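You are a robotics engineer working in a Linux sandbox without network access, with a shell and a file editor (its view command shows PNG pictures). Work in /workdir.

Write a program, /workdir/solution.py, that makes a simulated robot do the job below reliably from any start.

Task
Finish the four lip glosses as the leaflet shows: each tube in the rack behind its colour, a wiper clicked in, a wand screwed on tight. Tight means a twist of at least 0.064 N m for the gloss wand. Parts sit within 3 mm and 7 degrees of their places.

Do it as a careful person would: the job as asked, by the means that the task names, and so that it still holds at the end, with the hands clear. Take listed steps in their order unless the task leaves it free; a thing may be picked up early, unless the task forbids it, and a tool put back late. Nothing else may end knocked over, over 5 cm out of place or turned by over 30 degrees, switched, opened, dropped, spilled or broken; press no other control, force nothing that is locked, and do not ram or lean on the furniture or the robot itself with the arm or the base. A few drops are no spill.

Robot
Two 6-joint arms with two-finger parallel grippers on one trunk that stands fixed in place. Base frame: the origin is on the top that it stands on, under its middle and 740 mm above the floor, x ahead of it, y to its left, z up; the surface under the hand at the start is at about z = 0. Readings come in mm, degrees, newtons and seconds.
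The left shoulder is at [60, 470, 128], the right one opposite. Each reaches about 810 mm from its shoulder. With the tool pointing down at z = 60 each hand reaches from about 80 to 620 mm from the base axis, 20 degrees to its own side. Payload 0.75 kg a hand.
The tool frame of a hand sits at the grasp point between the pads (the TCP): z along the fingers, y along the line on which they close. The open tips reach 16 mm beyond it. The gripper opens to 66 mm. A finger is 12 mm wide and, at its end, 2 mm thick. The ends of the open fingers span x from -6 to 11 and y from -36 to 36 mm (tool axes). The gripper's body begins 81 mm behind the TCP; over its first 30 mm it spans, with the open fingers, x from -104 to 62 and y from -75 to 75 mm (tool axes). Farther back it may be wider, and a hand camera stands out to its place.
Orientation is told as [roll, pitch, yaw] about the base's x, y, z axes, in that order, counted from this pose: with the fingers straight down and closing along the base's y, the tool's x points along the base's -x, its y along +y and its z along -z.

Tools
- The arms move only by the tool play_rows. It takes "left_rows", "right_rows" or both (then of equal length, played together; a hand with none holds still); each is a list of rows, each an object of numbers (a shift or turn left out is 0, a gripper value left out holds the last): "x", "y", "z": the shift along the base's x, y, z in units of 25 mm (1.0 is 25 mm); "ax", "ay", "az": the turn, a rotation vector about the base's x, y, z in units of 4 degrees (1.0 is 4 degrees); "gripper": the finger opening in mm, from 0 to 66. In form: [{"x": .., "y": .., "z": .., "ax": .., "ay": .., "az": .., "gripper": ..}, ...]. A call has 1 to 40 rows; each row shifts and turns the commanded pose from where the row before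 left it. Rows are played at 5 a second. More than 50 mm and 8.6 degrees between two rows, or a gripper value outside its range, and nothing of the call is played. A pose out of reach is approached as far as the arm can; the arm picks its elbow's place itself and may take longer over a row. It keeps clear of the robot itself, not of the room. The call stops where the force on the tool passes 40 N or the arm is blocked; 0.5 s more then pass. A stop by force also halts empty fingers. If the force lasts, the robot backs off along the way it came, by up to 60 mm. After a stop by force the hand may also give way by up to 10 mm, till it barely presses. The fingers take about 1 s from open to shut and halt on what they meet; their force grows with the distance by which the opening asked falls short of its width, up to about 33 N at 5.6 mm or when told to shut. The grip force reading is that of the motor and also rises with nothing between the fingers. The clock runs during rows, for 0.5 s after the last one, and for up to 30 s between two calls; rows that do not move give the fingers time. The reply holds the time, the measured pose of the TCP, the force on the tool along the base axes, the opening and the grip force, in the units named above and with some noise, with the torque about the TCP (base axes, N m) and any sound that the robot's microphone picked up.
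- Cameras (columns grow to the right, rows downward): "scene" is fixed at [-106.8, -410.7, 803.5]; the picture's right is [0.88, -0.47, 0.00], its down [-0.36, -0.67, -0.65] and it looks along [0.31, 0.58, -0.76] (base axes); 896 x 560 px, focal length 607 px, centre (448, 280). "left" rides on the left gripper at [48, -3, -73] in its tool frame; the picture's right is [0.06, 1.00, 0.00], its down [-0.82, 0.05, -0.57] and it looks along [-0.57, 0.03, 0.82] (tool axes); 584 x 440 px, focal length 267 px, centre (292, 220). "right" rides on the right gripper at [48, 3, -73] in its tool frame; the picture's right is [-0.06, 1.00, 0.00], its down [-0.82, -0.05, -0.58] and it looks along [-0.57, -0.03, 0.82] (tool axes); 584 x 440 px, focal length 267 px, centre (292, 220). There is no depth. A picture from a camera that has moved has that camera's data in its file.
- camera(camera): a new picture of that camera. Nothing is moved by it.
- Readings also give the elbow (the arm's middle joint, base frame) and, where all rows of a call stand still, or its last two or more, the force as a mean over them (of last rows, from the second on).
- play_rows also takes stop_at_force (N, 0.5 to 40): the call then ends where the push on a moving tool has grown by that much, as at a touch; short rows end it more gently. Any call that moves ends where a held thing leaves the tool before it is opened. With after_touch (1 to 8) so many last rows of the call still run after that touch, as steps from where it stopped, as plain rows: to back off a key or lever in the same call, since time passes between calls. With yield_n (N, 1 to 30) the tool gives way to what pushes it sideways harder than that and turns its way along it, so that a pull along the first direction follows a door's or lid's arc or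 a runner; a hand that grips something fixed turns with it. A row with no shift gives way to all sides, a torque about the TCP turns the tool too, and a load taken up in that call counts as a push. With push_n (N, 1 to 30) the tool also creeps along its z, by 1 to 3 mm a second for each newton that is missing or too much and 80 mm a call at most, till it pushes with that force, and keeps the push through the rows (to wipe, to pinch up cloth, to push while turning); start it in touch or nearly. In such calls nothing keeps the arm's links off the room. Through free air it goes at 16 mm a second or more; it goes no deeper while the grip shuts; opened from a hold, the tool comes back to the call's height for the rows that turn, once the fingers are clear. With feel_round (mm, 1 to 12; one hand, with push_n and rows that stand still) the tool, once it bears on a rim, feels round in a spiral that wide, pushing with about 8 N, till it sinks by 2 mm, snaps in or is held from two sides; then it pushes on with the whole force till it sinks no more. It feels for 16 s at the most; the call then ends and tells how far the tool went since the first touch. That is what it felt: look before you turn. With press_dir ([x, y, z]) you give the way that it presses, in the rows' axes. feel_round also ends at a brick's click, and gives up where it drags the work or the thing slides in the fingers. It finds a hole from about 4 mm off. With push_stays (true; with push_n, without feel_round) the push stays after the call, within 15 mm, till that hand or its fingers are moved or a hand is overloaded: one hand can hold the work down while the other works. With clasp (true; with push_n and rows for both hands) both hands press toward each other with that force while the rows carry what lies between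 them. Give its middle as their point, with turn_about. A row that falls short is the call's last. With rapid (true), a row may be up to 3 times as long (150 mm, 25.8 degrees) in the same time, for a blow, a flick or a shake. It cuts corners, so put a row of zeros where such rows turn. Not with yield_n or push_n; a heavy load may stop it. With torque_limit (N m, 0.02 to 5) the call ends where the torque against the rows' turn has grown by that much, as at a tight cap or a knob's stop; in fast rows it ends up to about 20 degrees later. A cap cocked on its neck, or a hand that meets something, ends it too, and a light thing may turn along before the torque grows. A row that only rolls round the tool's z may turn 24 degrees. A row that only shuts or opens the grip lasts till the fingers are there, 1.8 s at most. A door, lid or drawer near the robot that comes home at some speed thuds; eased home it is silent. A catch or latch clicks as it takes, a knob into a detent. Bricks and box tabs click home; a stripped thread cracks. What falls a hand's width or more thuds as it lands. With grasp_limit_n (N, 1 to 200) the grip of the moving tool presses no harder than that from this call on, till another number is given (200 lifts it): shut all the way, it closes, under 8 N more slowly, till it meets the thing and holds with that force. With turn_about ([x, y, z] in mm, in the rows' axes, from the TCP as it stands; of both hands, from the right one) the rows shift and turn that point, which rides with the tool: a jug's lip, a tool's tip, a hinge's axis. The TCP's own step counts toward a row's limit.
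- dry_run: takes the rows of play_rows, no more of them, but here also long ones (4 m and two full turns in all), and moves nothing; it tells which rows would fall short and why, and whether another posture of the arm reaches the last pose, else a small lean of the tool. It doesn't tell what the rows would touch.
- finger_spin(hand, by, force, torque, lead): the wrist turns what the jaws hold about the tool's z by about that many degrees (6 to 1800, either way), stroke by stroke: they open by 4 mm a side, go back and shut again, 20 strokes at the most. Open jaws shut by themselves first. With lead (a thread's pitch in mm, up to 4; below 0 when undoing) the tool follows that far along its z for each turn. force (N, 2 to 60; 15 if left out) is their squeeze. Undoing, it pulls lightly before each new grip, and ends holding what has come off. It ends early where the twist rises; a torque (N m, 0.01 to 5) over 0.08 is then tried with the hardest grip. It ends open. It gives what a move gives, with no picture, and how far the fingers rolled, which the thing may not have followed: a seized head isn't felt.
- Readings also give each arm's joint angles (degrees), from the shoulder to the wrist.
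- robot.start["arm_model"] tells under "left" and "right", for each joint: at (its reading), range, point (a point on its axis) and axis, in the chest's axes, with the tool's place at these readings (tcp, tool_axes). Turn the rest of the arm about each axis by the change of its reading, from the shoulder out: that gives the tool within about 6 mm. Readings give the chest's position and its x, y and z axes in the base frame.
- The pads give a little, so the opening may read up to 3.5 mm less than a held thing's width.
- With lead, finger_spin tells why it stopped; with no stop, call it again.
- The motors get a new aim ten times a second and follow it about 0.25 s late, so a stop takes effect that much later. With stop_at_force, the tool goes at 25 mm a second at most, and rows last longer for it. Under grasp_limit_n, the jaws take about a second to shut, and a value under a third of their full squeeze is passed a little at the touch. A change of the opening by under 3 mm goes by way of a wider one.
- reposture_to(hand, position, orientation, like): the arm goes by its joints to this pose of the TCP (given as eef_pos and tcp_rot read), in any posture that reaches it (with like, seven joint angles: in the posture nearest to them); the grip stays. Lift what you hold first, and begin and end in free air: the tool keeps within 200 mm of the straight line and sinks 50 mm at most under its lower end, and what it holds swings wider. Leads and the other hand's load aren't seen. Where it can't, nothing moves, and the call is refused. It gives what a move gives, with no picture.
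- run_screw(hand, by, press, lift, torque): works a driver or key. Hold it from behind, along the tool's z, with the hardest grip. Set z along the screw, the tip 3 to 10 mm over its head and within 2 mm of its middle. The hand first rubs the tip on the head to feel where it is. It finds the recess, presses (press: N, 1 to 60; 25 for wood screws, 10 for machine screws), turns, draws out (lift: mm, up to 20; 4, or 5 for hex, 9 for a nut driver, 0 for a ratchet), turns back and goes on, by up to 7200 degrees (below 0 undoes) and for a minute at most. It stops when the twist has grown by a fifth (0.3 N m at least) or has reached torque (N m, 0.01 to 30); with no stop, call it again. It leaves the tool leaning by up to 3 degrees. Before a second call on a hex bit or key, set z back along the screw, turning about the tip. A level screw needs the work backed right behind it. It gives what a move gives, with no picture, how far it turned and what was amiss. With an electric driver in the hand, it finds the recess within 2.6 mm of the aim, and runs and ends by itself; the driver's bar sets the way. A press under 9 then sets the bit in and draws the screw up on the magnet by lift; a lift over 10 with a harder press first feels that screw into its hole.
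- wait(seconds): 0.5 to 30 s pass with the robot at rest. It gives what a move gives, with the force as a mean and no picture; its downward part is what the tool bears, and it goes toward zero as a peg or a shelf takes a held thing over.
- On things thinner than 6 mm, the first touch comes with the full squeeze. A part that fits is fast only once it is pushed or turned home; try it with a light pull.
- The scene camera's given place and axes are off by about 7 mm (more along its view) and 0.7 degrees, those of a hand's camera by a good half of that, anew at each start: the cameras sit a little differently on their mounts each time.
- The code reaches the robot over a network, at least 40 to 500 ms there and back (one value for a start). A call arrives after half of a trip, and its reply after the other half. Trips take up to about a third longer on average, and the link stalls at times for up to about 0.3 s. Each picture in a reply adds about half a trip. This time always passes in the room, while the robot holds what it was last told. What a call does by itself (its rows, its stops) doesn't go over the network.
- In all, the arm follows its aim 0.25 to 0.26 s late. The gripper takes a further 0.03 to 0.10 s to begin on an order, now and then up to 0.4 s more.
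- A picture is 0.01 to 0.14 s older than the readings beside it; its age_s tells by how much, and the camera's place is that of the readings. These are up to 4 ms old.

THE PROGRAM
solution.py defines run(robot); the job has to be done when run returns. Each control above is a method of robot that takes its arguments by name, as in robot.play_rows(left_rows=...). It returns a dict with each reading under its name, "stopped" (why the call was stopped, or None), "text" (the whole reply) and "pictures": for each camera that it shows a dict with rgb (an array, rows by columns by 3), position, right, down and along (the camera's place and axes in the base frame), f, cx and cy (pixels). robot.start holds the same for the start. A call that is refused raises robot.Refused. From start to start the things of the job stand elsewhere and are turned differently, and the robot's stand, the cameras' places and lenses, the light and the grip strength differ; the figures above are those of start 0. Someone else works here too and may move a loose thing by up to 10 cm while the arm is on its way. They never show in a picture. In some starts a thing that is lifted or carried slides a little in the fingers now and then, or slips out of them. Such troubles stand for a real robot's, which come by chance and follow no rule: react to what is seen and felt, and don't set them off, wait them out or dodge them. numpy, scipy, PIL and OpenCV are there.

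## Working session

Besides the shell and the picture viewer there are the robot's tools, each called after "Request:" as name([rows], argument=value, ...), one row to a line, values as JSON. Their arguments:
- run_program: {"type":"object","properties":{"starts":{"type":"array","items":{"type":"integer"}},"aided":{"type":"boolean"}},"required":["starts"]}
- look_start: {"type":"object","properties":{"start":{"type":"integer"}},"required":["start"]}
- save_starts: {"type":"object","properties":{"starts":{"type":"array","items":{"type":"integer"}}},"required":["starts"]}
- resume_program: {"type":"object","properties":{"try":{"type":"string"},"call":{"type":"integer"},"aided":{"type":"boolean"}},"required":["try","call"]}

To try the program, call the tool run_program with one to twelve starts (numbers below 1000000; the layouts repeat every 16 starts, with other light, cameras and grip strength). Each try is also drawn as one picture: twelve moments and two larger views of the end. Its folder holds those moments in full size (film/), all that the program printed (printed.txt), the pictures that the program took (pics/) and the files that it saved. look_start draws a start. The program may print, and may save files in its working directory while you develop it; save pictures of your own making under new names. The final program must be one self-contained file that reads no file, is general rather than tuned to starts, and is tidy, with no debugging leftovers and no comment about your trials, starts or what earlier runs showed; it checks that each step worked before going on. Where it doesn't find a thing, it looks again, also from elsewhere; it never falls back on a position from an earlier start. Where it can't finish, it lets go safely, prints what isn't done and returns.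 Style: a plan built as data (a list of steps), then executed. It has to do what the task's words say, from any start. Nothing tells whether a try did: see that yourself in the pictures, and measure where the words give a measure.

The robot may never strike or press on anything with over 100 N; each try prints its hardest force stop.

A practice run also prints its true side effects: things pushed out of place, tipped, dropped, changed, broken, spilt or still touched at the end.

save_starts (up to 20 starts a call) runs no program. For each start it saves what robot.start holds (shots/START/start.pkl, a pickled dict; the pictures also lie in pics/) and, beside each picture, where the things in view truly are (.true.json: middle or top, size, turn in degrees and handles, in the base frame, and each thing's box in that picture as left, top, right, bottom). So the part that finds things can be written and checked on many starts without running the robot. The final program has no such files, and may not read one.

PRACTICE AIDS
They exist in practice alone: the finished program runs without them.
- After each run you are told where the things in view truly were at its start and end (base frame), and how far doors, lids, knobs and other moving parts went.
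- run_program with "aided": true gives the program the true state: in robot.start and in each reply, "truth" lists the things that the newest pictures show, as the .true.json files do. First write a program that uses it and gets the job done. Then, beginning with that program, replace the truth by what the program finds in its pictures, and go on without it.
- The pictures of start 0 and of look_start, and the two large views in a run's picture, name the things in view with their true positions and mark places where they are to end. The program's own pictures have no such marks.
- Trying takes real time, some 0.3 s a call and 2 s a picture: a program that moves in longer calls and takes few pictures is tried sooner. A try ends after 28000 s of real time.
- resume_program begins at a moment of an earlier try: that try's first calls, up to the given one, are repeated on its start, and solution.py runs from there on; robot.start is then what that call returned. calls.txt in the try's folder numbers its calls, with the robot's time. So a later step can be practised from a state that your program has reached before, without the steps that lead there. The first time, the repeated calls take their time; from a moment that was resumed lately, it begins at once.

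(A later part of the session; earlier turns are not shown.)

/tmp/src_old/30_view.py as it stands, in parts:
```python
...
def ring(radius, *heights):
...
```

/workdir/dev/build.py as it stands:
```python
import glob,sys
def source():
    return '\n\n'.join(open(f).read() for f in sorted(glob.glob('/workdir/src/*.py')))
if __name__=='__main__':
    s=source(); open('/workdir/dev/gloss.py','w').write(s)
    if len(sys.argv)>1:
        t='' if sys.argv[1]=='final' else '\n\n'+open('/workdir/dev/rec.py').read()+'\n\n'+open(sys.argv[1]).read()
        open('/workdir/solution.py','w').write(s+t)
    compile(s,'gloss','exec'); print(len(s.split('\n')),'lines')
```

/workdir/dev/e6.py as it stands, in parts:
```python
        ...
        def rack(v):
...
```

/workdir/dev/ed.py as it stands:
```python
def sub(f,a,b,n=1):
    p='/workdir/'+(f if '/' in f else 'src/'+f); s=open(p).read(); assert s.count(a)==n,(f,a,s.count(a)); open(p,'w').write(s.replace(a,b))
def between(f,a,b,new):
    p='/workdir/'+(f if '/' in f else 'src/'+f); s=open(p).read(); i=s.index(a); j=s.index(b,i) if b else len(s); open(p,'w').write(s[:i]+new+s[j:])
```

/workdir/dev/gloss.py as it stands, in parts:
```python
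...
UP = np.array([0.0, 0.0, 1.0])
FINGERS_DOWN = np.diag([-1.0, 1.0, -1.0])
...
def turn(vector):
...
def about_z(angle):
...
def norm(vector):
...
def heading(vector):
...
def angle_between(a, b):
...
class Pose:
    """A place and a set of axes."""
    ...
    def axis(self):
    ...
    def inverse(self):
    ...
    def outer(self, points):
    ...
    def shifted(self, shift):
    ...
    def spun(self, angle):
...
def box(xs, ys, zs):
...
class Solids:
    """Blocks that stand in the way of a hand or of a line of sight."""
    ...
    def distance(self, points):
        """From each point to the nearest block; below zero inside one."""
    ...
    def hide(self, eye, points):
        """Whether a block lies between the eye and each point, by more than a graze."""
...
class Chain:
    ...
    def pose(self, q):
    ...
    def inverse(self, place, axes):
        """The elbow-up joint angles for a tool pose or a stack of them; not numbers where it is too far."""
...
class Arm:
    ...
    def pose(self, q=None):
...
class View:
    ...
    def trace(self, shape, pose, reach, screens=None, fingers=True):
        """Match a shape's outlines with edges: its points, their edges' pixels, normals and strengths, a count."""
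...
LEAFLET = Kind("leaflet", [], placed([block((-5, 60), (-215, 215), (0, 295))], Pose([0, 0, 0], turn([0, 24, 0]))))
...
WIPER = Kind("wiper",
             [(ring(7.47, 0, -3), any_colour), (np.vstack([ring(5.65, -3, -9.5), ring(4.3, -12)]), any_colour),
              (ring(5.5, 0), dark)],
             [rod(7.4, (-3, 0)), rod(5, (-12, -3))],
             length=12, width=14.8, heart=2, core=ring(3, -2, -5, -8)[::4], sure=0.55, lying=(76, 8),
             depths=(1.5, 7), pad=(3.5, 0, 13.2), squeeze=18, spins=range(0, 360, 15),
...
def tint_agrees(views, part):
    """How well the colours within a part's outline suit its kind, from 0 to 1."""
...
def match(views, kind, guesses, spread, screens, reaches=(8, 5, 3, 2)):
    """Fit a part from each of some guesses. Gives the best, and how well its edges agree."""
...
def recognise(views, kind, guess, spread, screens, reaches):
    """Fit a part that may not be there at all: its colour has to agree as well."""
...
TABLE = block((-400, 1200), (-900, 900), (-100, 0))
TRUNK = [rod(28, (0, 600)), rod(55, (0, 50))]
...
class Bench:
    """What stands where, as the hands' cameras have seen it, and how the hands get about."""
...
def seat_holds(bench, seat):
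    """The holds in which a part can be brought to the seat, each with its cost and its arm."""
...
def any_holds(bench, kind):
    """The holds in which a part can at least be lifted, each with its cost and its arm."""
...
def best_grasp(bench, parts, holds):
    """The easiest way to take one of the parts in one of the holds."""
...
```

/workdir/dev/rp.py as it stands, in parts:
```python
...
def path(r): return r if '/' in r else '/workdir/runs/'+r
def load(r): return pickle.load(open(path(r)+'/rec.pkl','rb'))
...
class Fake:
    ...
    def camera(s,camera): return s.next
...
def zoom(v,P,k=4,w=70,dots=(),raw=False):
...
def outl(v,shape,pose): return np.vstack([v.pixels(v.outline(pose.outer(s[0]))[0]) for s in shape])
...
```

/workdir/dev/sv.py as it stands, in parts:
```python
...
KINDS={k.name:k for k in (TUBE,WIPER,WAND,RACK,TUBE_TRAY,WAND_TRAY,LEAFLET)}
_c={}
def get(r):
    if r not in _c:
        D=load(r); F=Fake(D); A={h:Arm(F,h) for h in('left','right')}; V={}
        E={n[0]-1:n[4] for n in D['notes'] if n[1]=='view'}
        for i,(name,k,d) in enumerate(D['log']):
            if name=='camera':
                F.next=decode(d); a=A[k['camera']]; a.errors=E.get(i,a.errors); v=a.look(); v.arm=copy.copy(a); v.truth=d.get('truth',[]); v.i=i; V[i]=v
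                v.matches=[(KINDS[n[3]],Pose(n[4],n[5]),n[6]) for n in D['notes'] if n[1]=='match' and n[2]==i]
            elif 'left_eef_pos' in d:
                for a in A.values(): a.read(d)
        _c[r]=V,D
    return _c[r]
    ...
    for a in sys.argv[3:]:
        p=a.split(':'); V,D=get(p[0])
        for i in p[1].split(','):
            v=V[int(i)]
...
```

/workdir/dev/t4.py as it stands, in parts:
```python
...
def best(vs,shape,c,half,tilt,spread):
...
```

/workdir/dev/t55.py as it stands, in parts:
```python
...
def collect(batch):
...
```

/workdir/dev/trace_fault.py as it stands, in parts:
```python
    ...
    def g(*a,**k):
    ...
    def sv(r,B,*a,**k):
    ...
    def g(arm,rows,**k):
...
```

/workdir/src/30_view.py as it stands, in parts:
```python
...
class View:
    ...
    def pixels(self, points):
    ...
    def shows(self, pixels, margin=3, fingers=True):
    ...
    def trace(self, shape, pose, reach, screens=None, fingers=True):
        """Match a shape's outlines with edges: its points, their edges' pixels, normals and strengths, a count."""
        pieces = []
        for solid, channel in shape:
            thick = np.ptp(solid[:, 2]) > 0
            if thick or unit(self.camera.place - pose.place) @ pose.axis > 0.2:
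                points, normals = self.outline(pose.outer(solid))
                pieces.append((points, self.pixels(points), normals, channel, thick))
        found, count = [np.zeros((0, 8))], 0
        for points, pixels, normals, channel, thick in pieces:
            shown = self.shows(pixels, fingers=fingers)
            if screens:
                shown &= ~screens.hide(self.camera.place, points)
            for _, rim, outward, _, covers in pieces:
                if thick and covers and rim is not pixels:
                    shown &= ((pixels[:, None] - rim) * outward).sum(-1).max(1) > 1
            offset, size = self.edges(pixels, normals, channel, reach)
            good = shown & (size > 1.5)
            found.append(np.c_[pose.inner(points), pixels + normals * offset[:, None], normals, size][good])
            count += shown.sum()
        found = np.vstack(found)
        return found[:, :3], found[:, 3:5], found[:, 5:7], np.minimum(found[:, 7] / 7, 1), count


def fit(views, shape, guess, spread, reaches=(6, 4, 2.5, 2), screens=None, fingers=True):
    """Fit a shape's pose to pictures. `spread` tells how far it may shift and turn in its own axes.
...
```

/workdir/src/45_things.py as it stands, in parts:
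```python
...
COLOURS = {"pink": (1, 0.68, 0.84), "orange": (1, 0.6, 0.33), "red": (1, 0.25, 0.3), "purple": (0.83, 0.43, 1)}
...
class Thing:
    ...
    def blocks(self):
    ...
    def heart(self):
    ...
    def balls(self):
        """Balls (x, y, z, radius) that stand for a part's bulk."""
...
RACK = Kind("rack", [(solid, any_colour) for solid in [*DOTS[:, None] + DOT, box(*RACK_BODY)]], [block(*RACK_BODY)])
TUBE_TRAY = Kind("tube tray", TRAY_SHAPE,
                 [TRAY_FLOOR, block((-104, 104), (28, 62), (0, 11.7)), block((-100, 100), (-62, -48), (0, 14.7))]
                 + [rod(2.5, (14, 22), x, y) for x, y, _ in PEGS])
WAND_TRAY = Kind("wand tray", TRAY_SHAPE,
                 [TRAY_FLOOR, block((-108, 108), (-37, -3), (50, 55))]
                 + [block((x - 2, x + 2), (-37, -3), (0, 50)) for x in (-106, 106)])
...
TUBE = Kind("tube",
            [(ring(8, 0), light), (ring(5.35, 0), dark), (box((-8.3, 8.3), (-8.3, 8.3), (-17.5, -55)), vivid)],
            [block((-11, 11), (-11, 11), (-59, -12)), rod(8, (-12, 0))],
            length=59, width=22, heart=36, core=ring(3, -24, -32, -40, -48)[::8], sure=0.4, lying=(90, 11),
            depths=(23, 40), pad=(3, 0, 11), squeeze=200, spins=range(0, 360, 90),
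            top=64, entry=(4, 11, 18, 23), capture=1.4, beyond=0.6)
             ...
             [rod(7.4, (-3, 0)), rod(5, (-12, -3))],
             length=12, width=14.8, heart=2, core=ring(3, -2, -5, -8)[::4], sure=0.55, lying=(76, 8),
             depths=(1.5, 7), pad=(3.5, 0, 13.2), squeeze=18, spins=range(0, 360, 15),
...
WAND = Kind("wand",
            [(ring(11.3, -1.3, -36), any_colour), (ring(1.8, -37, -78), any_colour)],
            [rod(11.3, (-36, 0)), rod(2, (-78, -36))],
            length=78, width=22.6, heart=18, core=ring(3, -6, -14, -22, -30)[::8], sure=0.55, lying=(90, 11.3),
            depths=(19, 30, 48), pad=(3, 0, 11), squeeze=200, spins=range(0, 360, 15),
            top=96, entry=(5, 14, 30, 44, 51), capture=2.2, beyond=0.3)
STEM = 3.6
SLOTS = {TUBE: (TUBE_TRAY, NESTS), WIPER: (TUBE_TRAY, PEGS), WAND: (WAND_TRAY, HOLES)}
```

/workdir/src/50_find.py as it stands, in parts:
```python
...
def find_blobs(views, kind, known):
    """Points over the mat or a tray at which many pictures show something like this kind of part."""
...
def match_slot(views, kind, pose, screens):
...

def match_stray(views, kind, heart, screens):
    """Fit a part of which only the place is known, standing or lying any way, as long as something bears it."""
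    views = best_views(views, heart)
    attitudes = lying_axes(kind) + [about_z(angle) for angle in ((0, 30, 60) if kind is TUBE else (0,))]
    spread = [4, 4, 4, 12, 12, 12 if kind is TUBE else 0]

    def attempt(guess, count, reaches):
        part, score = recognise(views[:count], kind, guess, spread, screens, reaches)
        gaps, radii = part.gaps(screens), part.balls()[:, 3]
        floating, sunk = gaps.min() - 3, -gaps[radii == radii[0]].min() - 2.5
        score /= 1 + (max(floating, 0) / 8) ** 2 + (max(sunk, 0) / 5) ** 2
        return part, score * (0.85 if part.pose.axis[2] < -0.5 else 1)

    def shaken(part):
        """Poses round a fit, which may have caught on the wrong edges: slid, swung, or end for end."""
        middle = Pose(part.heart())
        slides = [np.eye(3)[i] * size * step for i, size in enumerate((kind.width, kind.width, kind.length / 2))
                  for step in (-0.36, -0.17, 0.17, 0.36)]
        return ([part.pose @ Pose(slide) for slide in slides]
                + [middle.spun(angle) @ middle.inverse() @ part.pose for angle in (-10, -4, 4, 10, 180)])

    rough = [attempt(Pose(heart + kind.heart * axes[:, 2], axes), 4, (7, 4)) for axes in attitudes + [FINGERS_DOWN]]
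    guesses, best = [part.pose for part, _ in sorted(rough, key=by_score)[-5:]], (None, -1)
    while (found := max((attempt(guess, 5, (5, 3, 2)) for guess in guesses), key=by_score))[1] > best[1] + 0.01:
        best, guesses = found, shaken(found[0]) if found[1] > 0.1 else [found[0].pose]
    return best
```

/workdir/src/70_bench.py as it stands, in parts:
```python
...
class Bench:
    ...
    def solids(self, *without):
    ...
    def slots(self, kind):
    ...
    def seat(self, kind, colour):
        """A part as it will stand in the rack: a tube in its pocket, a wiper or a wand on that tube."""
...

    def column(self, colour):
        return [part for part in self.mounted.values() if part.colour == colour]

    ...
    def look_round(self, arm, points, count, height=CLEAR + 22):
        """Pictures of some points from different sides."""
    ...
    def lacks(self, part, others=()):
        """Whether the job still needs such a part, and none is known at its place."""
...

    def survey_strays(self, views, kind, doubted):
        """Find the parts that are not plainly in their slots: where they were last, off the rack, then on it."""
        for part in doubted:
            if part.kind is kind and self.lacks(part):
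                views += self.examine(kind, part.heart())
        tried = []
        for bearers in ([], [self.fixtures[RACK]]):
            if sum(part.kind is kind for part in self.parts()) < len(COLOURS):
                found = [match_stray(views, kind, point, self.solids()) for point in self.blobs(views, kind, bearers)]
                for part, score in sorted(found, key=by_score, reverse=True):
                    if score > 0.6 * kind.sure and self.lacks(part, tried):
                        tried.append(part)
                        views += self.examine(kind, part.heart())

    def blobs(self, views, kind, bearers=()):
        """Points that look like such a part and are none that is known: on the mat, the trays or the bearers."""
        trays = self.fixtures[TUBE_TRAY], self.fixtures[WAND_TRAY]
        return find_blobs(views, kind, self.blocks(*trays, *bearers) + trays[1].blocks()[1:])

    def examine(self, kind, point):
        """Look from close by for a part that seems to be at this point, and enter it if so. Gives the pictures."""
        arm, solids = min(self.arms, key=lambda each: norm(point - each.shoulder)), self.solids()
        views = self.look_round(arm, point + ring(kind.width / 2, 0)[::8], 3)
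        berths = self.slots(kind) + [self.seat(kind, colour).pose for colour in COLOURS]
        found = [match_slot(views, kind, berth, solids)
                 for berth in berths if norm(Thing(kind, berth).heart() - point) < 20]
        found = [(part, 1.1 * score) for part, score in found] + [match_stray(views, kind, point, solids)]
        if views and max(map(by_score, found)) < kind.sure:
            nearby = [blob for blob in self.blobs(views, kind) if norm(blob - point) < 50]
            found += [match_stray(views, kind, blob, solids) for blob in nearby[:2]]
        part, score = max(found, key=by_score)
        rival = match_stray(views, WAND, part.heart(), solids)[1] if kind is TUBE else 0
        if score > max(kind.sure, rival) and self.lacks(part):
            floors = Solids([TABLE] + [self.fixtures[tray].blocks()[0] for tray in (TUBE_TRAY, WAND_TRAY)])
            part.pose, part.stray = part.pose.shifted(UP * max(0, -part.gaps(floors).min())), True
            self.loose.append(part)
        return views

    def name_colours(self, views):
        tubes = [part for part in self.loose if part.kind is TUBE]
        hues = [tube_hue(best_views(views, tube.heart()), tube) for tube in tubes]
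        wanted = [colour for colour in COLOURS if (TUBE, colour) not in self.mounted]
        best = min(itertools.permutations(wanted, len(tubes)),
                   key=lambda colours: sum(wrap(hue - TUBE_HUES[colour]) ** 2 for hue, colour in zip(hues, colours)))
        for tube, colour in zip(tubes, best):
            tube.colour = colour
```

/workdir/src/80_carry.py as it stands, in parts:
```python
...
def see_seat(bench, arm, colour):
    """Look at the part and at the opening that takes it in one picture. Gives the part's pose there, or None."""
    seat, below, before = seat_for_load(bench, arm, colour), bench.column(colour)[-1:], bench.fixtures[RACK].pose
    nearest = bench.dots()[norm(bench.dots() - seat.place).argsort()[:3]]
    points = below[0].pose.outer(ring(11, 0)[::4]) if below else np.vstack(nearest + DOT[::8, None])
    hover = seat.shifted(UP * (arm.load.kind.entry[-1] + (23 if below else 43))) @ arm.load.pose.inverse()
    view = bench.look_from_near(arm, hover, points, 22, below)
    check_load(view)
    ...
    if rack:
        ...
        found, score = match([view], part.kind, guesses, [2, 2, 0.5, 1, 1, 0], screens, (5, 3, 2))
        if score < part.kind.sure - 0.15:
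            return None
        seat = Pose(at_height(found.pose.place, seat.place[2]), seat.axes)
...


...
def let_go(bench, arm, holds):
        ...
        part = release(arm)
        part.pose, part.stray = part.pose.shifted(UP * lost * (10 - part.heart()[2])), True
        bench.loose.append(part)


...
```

View /tmp/s.png

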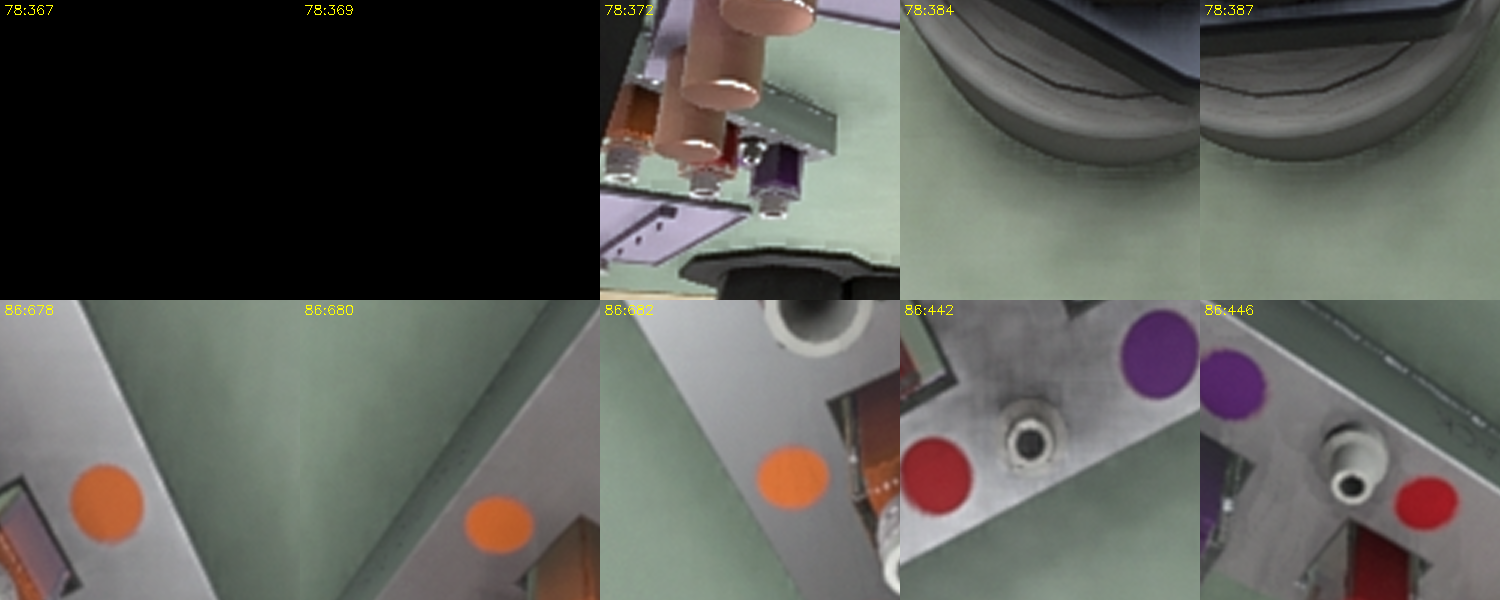

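```bash
cd /workdir/dev; export OMP_NUM_THREADS=1; python - <<'EOF'
from ed import *
sub('30_view.py','''            shown = self.shows(pixels, fingers=fingers)
            if screens:
                shown &= ~screens.hide(self.camera.place, points)
            for _, rim, outward, _, covers in pieces:
                if thick and covers and rim is not pixels:
                    shown &= ((pixels[:, None] - rim) * outward).sum(-1).max(1) > 1
''','''            shown = self.shows(pixels, fingers=fingers)
            for _, rim, outward, _, covers in pieces:
                if thick and covers and rim is not pixels:
                    shown &= ((pixels[:, None] - rim) * outward).sum(-1).max(1) > 1
            framed += shown.sum()
            if screens:
                shown &= ~screens.hide(self.camera.place, points)
''')
sub('30_view.py','''        found, count = [np.zeros((0, 8))], 0
''','''        found, framed, count = [np.zeros((0, 8))], 0, 0
''')
sub('30_view.py','''        found = np.vstack(found)
        return found''','''        found, count = np.vstack(found), max(count, 0.4 * framed)      # a glimpse of an outline proves little
        return found''')
sub('45_things.py','''STEM = 3.6
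''','''STEM = 3.6
NECK = [(ring(8, 0, -11), light)]
''')
sub('50_find.py','def match_stray(views, kind, heart, screens):','def match_stray(views, kind, heart, screens, floors):')
sub('50_find.py','''        gaps, radii = part.gaps(screens), part.balls()[:, 3]
        floating, sunk = gaps.min() - 3, -gaps[radii == radii[0]].min() - 2.5
''','''        if kind is TUBE:      # only its neck tells one end from the other
            score *= 0.8 + 0.5 * fit(views[:count], NECK, part.pose, [1, 1, 1, 0, 0, 0], (3, 2), screens)[1]
        gaps, radii = part.gaps(screens), part.balls()[:, 3]
        floating, sunk = gaps.min() - 3, -min(*gaps[radii == radii[0]], *part.gaps(floors)) - 2.5
''')
sub('50_find.py','''if found[1] > 0.1 else [found[0].pose]
    return best''','''if found[1] > 0.1 else [found[0].pose]
    best[0].pose = best[0].pose.shifted(UP * max(0, -best[0].gaps(floors).min()))
    return best''')
between('70_bench.py','''    def survey_strays(''','''    def name_colours''','''    def survey_strays(self, views, kind, doubted):
        """Find the parts that are not plainly in their slots: where they were last, off the rack, then on it."""
        for part in doubted:
            if part.kind is kind and self.lacks(part):
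                views += self.examine(kind, part.heart())
        tried = []
        for bearers in ([], [self.fixtures[RACK]]):
            if sum(part.kind is kind for part in self.parts()) < len(COLOURS):
                found = [self.match_stray(views, kind, point) for point in self.blobs(views, kind, bearers)]
                found += [match_slot(views, kind, seat, self.solids()) for seat in self.seats(kind) if bearers]
                for part, score in sorted(found, key=by_score, reverse=True):
                    if score > 0.6 * kind.sure and self.lacks(part, tried):
                        tried.append(part)
                        views += self.examine(kind, part.heart())

    def blobs(self, views, kind, bearers=()):
        """Points that look like such a part and are none that is known: on the mat, the trays or the bearers."""
        trays = self.fixtures[TUBE_TRAY], self.fixtures[WAND_TRAY]
        return find_blobs(views, kind, TRUNK + self.blocks(*trays, *bearers) + trays[1].blocks()[1:])

    def match_stray(self, views, kind, point):
        floors = [self.fixtures[bearer].blocks()[0] for bearer in (TUBE_TRAY, WAND_TRAY, RACK)]
        return match_stray(views, kind, point, self.solids(), Solids([TABLE, *floors]))

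    def examine(self, kind, point):
        """Look from close by for a part that seems to be at this point, and enter it if so. Gives the pictures."""
        arm = min(self.arms, key=lambda each: norm(point - each.shoulder))
        views = self.look_round(arm, point + ring(kind.width / 2, 0)[::8], 3)
        found = [match_slot(views, kind, berth, self.solids())
                 for berth in self.slots(kind) + self.seats(kind) if norm(Thing(kind, berth).heart() - point) < 20]
        found = [(part, 1.1 * score) for part, score in found] + [self.match_stray(views, kind, point)]
        if views and max(map(by_score, found)) < kind.sure:
            nearby = [blob for blob in self.blobs(views, kind, [self.fixtures[RACK]]) if norm(blob - point) < 50]
            found += [self.match_stray(views, kind, blob) for blob in nearby[:2]]
        part, score = max(found, key=by_score)
        rival = self.match_stray(views, WAND, part.heart())[1] if kind is TUBE else 0
        if score > max(kind.sure, rival) and self.lacks(part):
            part.stray = True
            self.loose.append(part)
        return views

''')
sub('70_bench.py','''    def column(self, colour):
''','''    def seats(self, kind):
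        """The poses in the rack that wait for such a part: it is the next to go into their column."""
        return [self.seat(kind, colour).pose for colour in COLOURS if len(self.column(colour)) == list(SLOTS).index(kind)]

    def column(self, colour):
''')
sub('80_carry.py','''        if score < part.kind.sure - 0.15:
''','''        if score < part.kind.sure - 0.05:
''')
sub('80_carry.py','''        part.pose, part.stray = part.pose.shifted(UP * lost * (10 - part.heart()[2])), True
        bench.loose.append(part)
''','''        while lost and bench.solids().distance(part.heart()) > 8:
            part.pose = part.pose.shifted(-4 * UP)
        part.stray = True
        bench.loose.append(part)
''')
EOF
python build.py
cat > t64.py <<'EOF'
from t55 import *
import time
def parts(e):
    things=[Thing(KINDS[n],Pose(p,ax)) for n,p,ax in e['T']]
    return Solids([TABLE,*TRUNK]+[b for t in things for b in t.blocks()]),Solids([TABLE]+[t.blocks()[0] for t in things if t.kind in (RACK,TUBE_TRAY,WAND_TRAY)])
if __name__=='__main__':
  batch,kinds=sys.argv[1],sys.argv[2].split(',')
  f=f'/tmp/exam_{batch}.pkl'
  if not os.path.exists(f): pickle.dump(collect(batch),open(f,'wb'))
  for e in pickle.load(open(f,'rb')):
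    K=KINDS[e['kind']]
    if not e['views'] or K.name not in kinds: continue
    th,sc=match_stray(e['views'],K,e['pt'],*parts(e)); c=th.pose.outer([0,0,-K.length/2])
    T=[t for v in e['views'] for t in v.truth if K.name in t['name'] and 'tray' not in t['name']]
    t=min(T,key=lambda t:norm(c-t['centre'])) if T else None
    if sc>0.75*K.sure or t and norm(e['pt']-t['centre'])<22:
        neck=fit(e['views'],NECK,th.pose,[1,1,1,0,0,0],(3,2),parts(e)[0])[1] if K is TUBE else 0
        print(e['r'][9:],e['a'],K.name,'%.2f'%sc,'n%.2f'%neck if neck else '',c.round(),'t%.0f'%angle_between(th.pose.axis,UP),*(((c-t['centre']).round(),t['tilt']) if t and norm(c-t['centre'])<45 else ['none']),flush=True)
EOF
time python t64.py 021 tube
```

```text
1959 linesbash:  8568 Killed                     python t64.py 021 tube

real	2m21.903s
user	1m39.980s
sys	0m18.986s
```

```bash
cd /workdir/dev; export OMP_NUM_THREADS=1; free -m | head -2; df -h /workdir /tmp | tail -2; rm -f /tmp/exam_*.pkl; python - <<'EOF'
from ed import *
sub('dev/sv.py','''def get(r):
    if r not in _c:''','''def get(r,only=None):
    if r not in _c:''')
sub('dev/sv.py','''            if name=='camera':
''','''            if name=='camera' and (only is None or i in only or i<36):
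''')
sub('dev/sv.py',"""V,D=get(p[0])
        for i in p[1]""","""_c.clear(); V,D=get(p[0],{int(i) for i in p[1].split(',')})
        for i in p[1]""")
EOF
cat > t64.py <<'EOF'
"""python t64.py batch kinds : match_stray on the examine views of a batch"""
from sv import *
from sv import _c
import re,os
def exams(r):
    f=f'/tmp/ex_{r}.pkl'
    if not os.path.exists(f):
        E=[]
        for l in open(path(r)+'/trace.txt'):
            m=re.match(r' *(\d+) +\d+ +examine  (\w+) \[(.*)\]',l)
            if m: a,kind,pt=int(m[1]),m[2],np.array([float(x) for x in m[3].split()])
            m=re.match(r' *(\d+) +\d+ +examine -> (\d)',l)
            if m and sum(e['kind']==kind and norm(e['pt']-pt)<12 for e in E)<2: E.append(dict(r=r,a=a,b=int(m[1]),kind=kind,pt=pt))
        V,D=get(r,{i for e in E for i in range(e['a'],e['b'])})
        for e in E:
            e['views']=[V[i] for i in V if e['a']<=i<e['b']]
            N=[n for n in D['notes'] if n[1]=='bench']; n=min(N,key=lambda n:abs(n[0]-e['b'])+1e4*(n[0]<e['a']))
            e['T']=[(x[0],x[3],x[4]) for x in n[2] if not(x[2] or x[0]==e['kind'] and norm(x[3]-e['pt'])<45)]
            for v in e['views']: v.arm=copy.copy(v.arm); v.arm.robot=None; v.matches=[]; v.rgb=np.clip(v.rgb,0,255).round().astype('u1')
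        pickle.dump(E,open(f,'wb')); _c.clear()
    E=pickle.load(open(f,'rb'))
    for e in E:
        for v in e['views']: v.rgb=v.rgb.astype(np.float32)
    return E
def parts(e):
    things=[Thing(KINDS[n],Pose(p,ax)) for n,p,ax in e['T']]
    return Solids([TABLE,*TRUNK]+[b for t in things for b in t.blocks()]),Solids([TABLE]+[t.blocks()[0] for t in things if t.kind in (RACK,TUBE_TRAY,WAND_TRAY)])
if __name__=='__main__':
  kinds=sys.argv[2].split(',')
  for r in sorted(glob.glob(f'/workdir/runs/{sys.argv[1]}*')):
   for e in exams(r.split('/')[-1]):
    K=KINDS[e['kind']]
    if not e['views'] or K.name not in kinds: continue
    th,sc=match_stray(e['views'],K,e['pt'],*parts(e)); c=th.pose.outer([0,0,-K.length/2])
    T=[t for v in e['views'] for t in v.truth if K.name in t['name'] and 'tray' not in t['name']]
    t=min(T,key=lambda t:norm(c-t['centre'])) if T else None
    if sc>0.75*K.sure or t and norm(e['pt']-t['centre'])<18:
        neck=fit(e['views'],NECK,th.pose,[1,1,1,0,0,0],(3,2),parts(e)[0])[1] if K is TUBE else 0
        print(e['r'][9:],e['a'],K.name,'%.2f'%sc,'n%.2f'%neck if neck else '',c.round(),'t%.0f'%angle_between(th.pose.axis,UP),*(((c-t['centre']).round(),t['tilt']) if t and norm(c-t['centre'])<45 else ['none']),flush=True)
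EOF
time python t64.py 021 tube
```

```text
               total        used        free      shared  buff/cache   available
Mem:            3984         245        3836          13          54        3739
/dev/vda        252G  9.0G   73G  12% /
/dev/vda        252G  9.0G   73G  12% /
79 147 tube 0.70 n0.38 [141.   5.  11.] t91 [-8.  2.  0.] 90
79 177 tube 0.56 n0.36 [ 116. -159.   13.] t86 [-6.  1.  2.] 90
79 516 tube 0.32 n0.06 [  60. -155.   23.] t179 [-6.  1. -7.] 180
79 523 tube 0.29 n0.27 [  60. -155.   29.] t1 [-6.  1. -1.] 180
79 529 tube 0.33 n0.12 [  60. -153.   23.] t178 [-6.  3. -7.] 180
79 569 tube 0.33 n0.14 [  62. -155.   23.] t176 [-4.  1. -7.] 180
82 164 tube 0.57 n0.36 [391.  87.  12.] t87 [-2. -1.  1.] 90
82 214 tube 0.56 n0.40 [111. 159.  12.] t92 [0. 1. 1.] 90
82 289 tube 0.26 n0.12 [271.  26.  44.] t177 [-3. -2.  9.] 180
82 305 tube 0.24 n0.15 [272.  26.  56.] t4 [-2. -2. 21.] 180
82 362 tube 0.22 n0.17 [272.  26.  56.] t4 [-2. -2. 21.] 180
85 138 tube 0.57 n0.13 [ 334. -130.   11.] t91 none
85 144 tube 0.73 n0.51 [123. -87.  13.] t89 [-4.  0.  2.] 90
85 180 tube 0.68 n0.44 [  62. -160.   13.] t89 [-4.  0.  2.] 90
86 116 tube 0.44 n0.13 [ 354. -295.   14.] t88 none
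86 124 tube 0.68 n0.34 [250. 246.  13.] t91 [0. 1. 2.] 90
95 140 tube 0.62 n0.46 [192.  71.  12.] t87 [-9.  1.  1.] 90
95 174 tube 0.55 n0.35 [270.  81.  12.] t88 [-8.  3.  1.] 90
95 205 tube 0.69 n0.45 [261. 123.  12.] t87 [-9.  2.  1.] 90
95 244 tube 0.59 n0.42 [260. 123.  12.] t87 [-10.   2.   1.] 90
real	1m26.347s
user	1m22.721s
sys	0m3.152s
```

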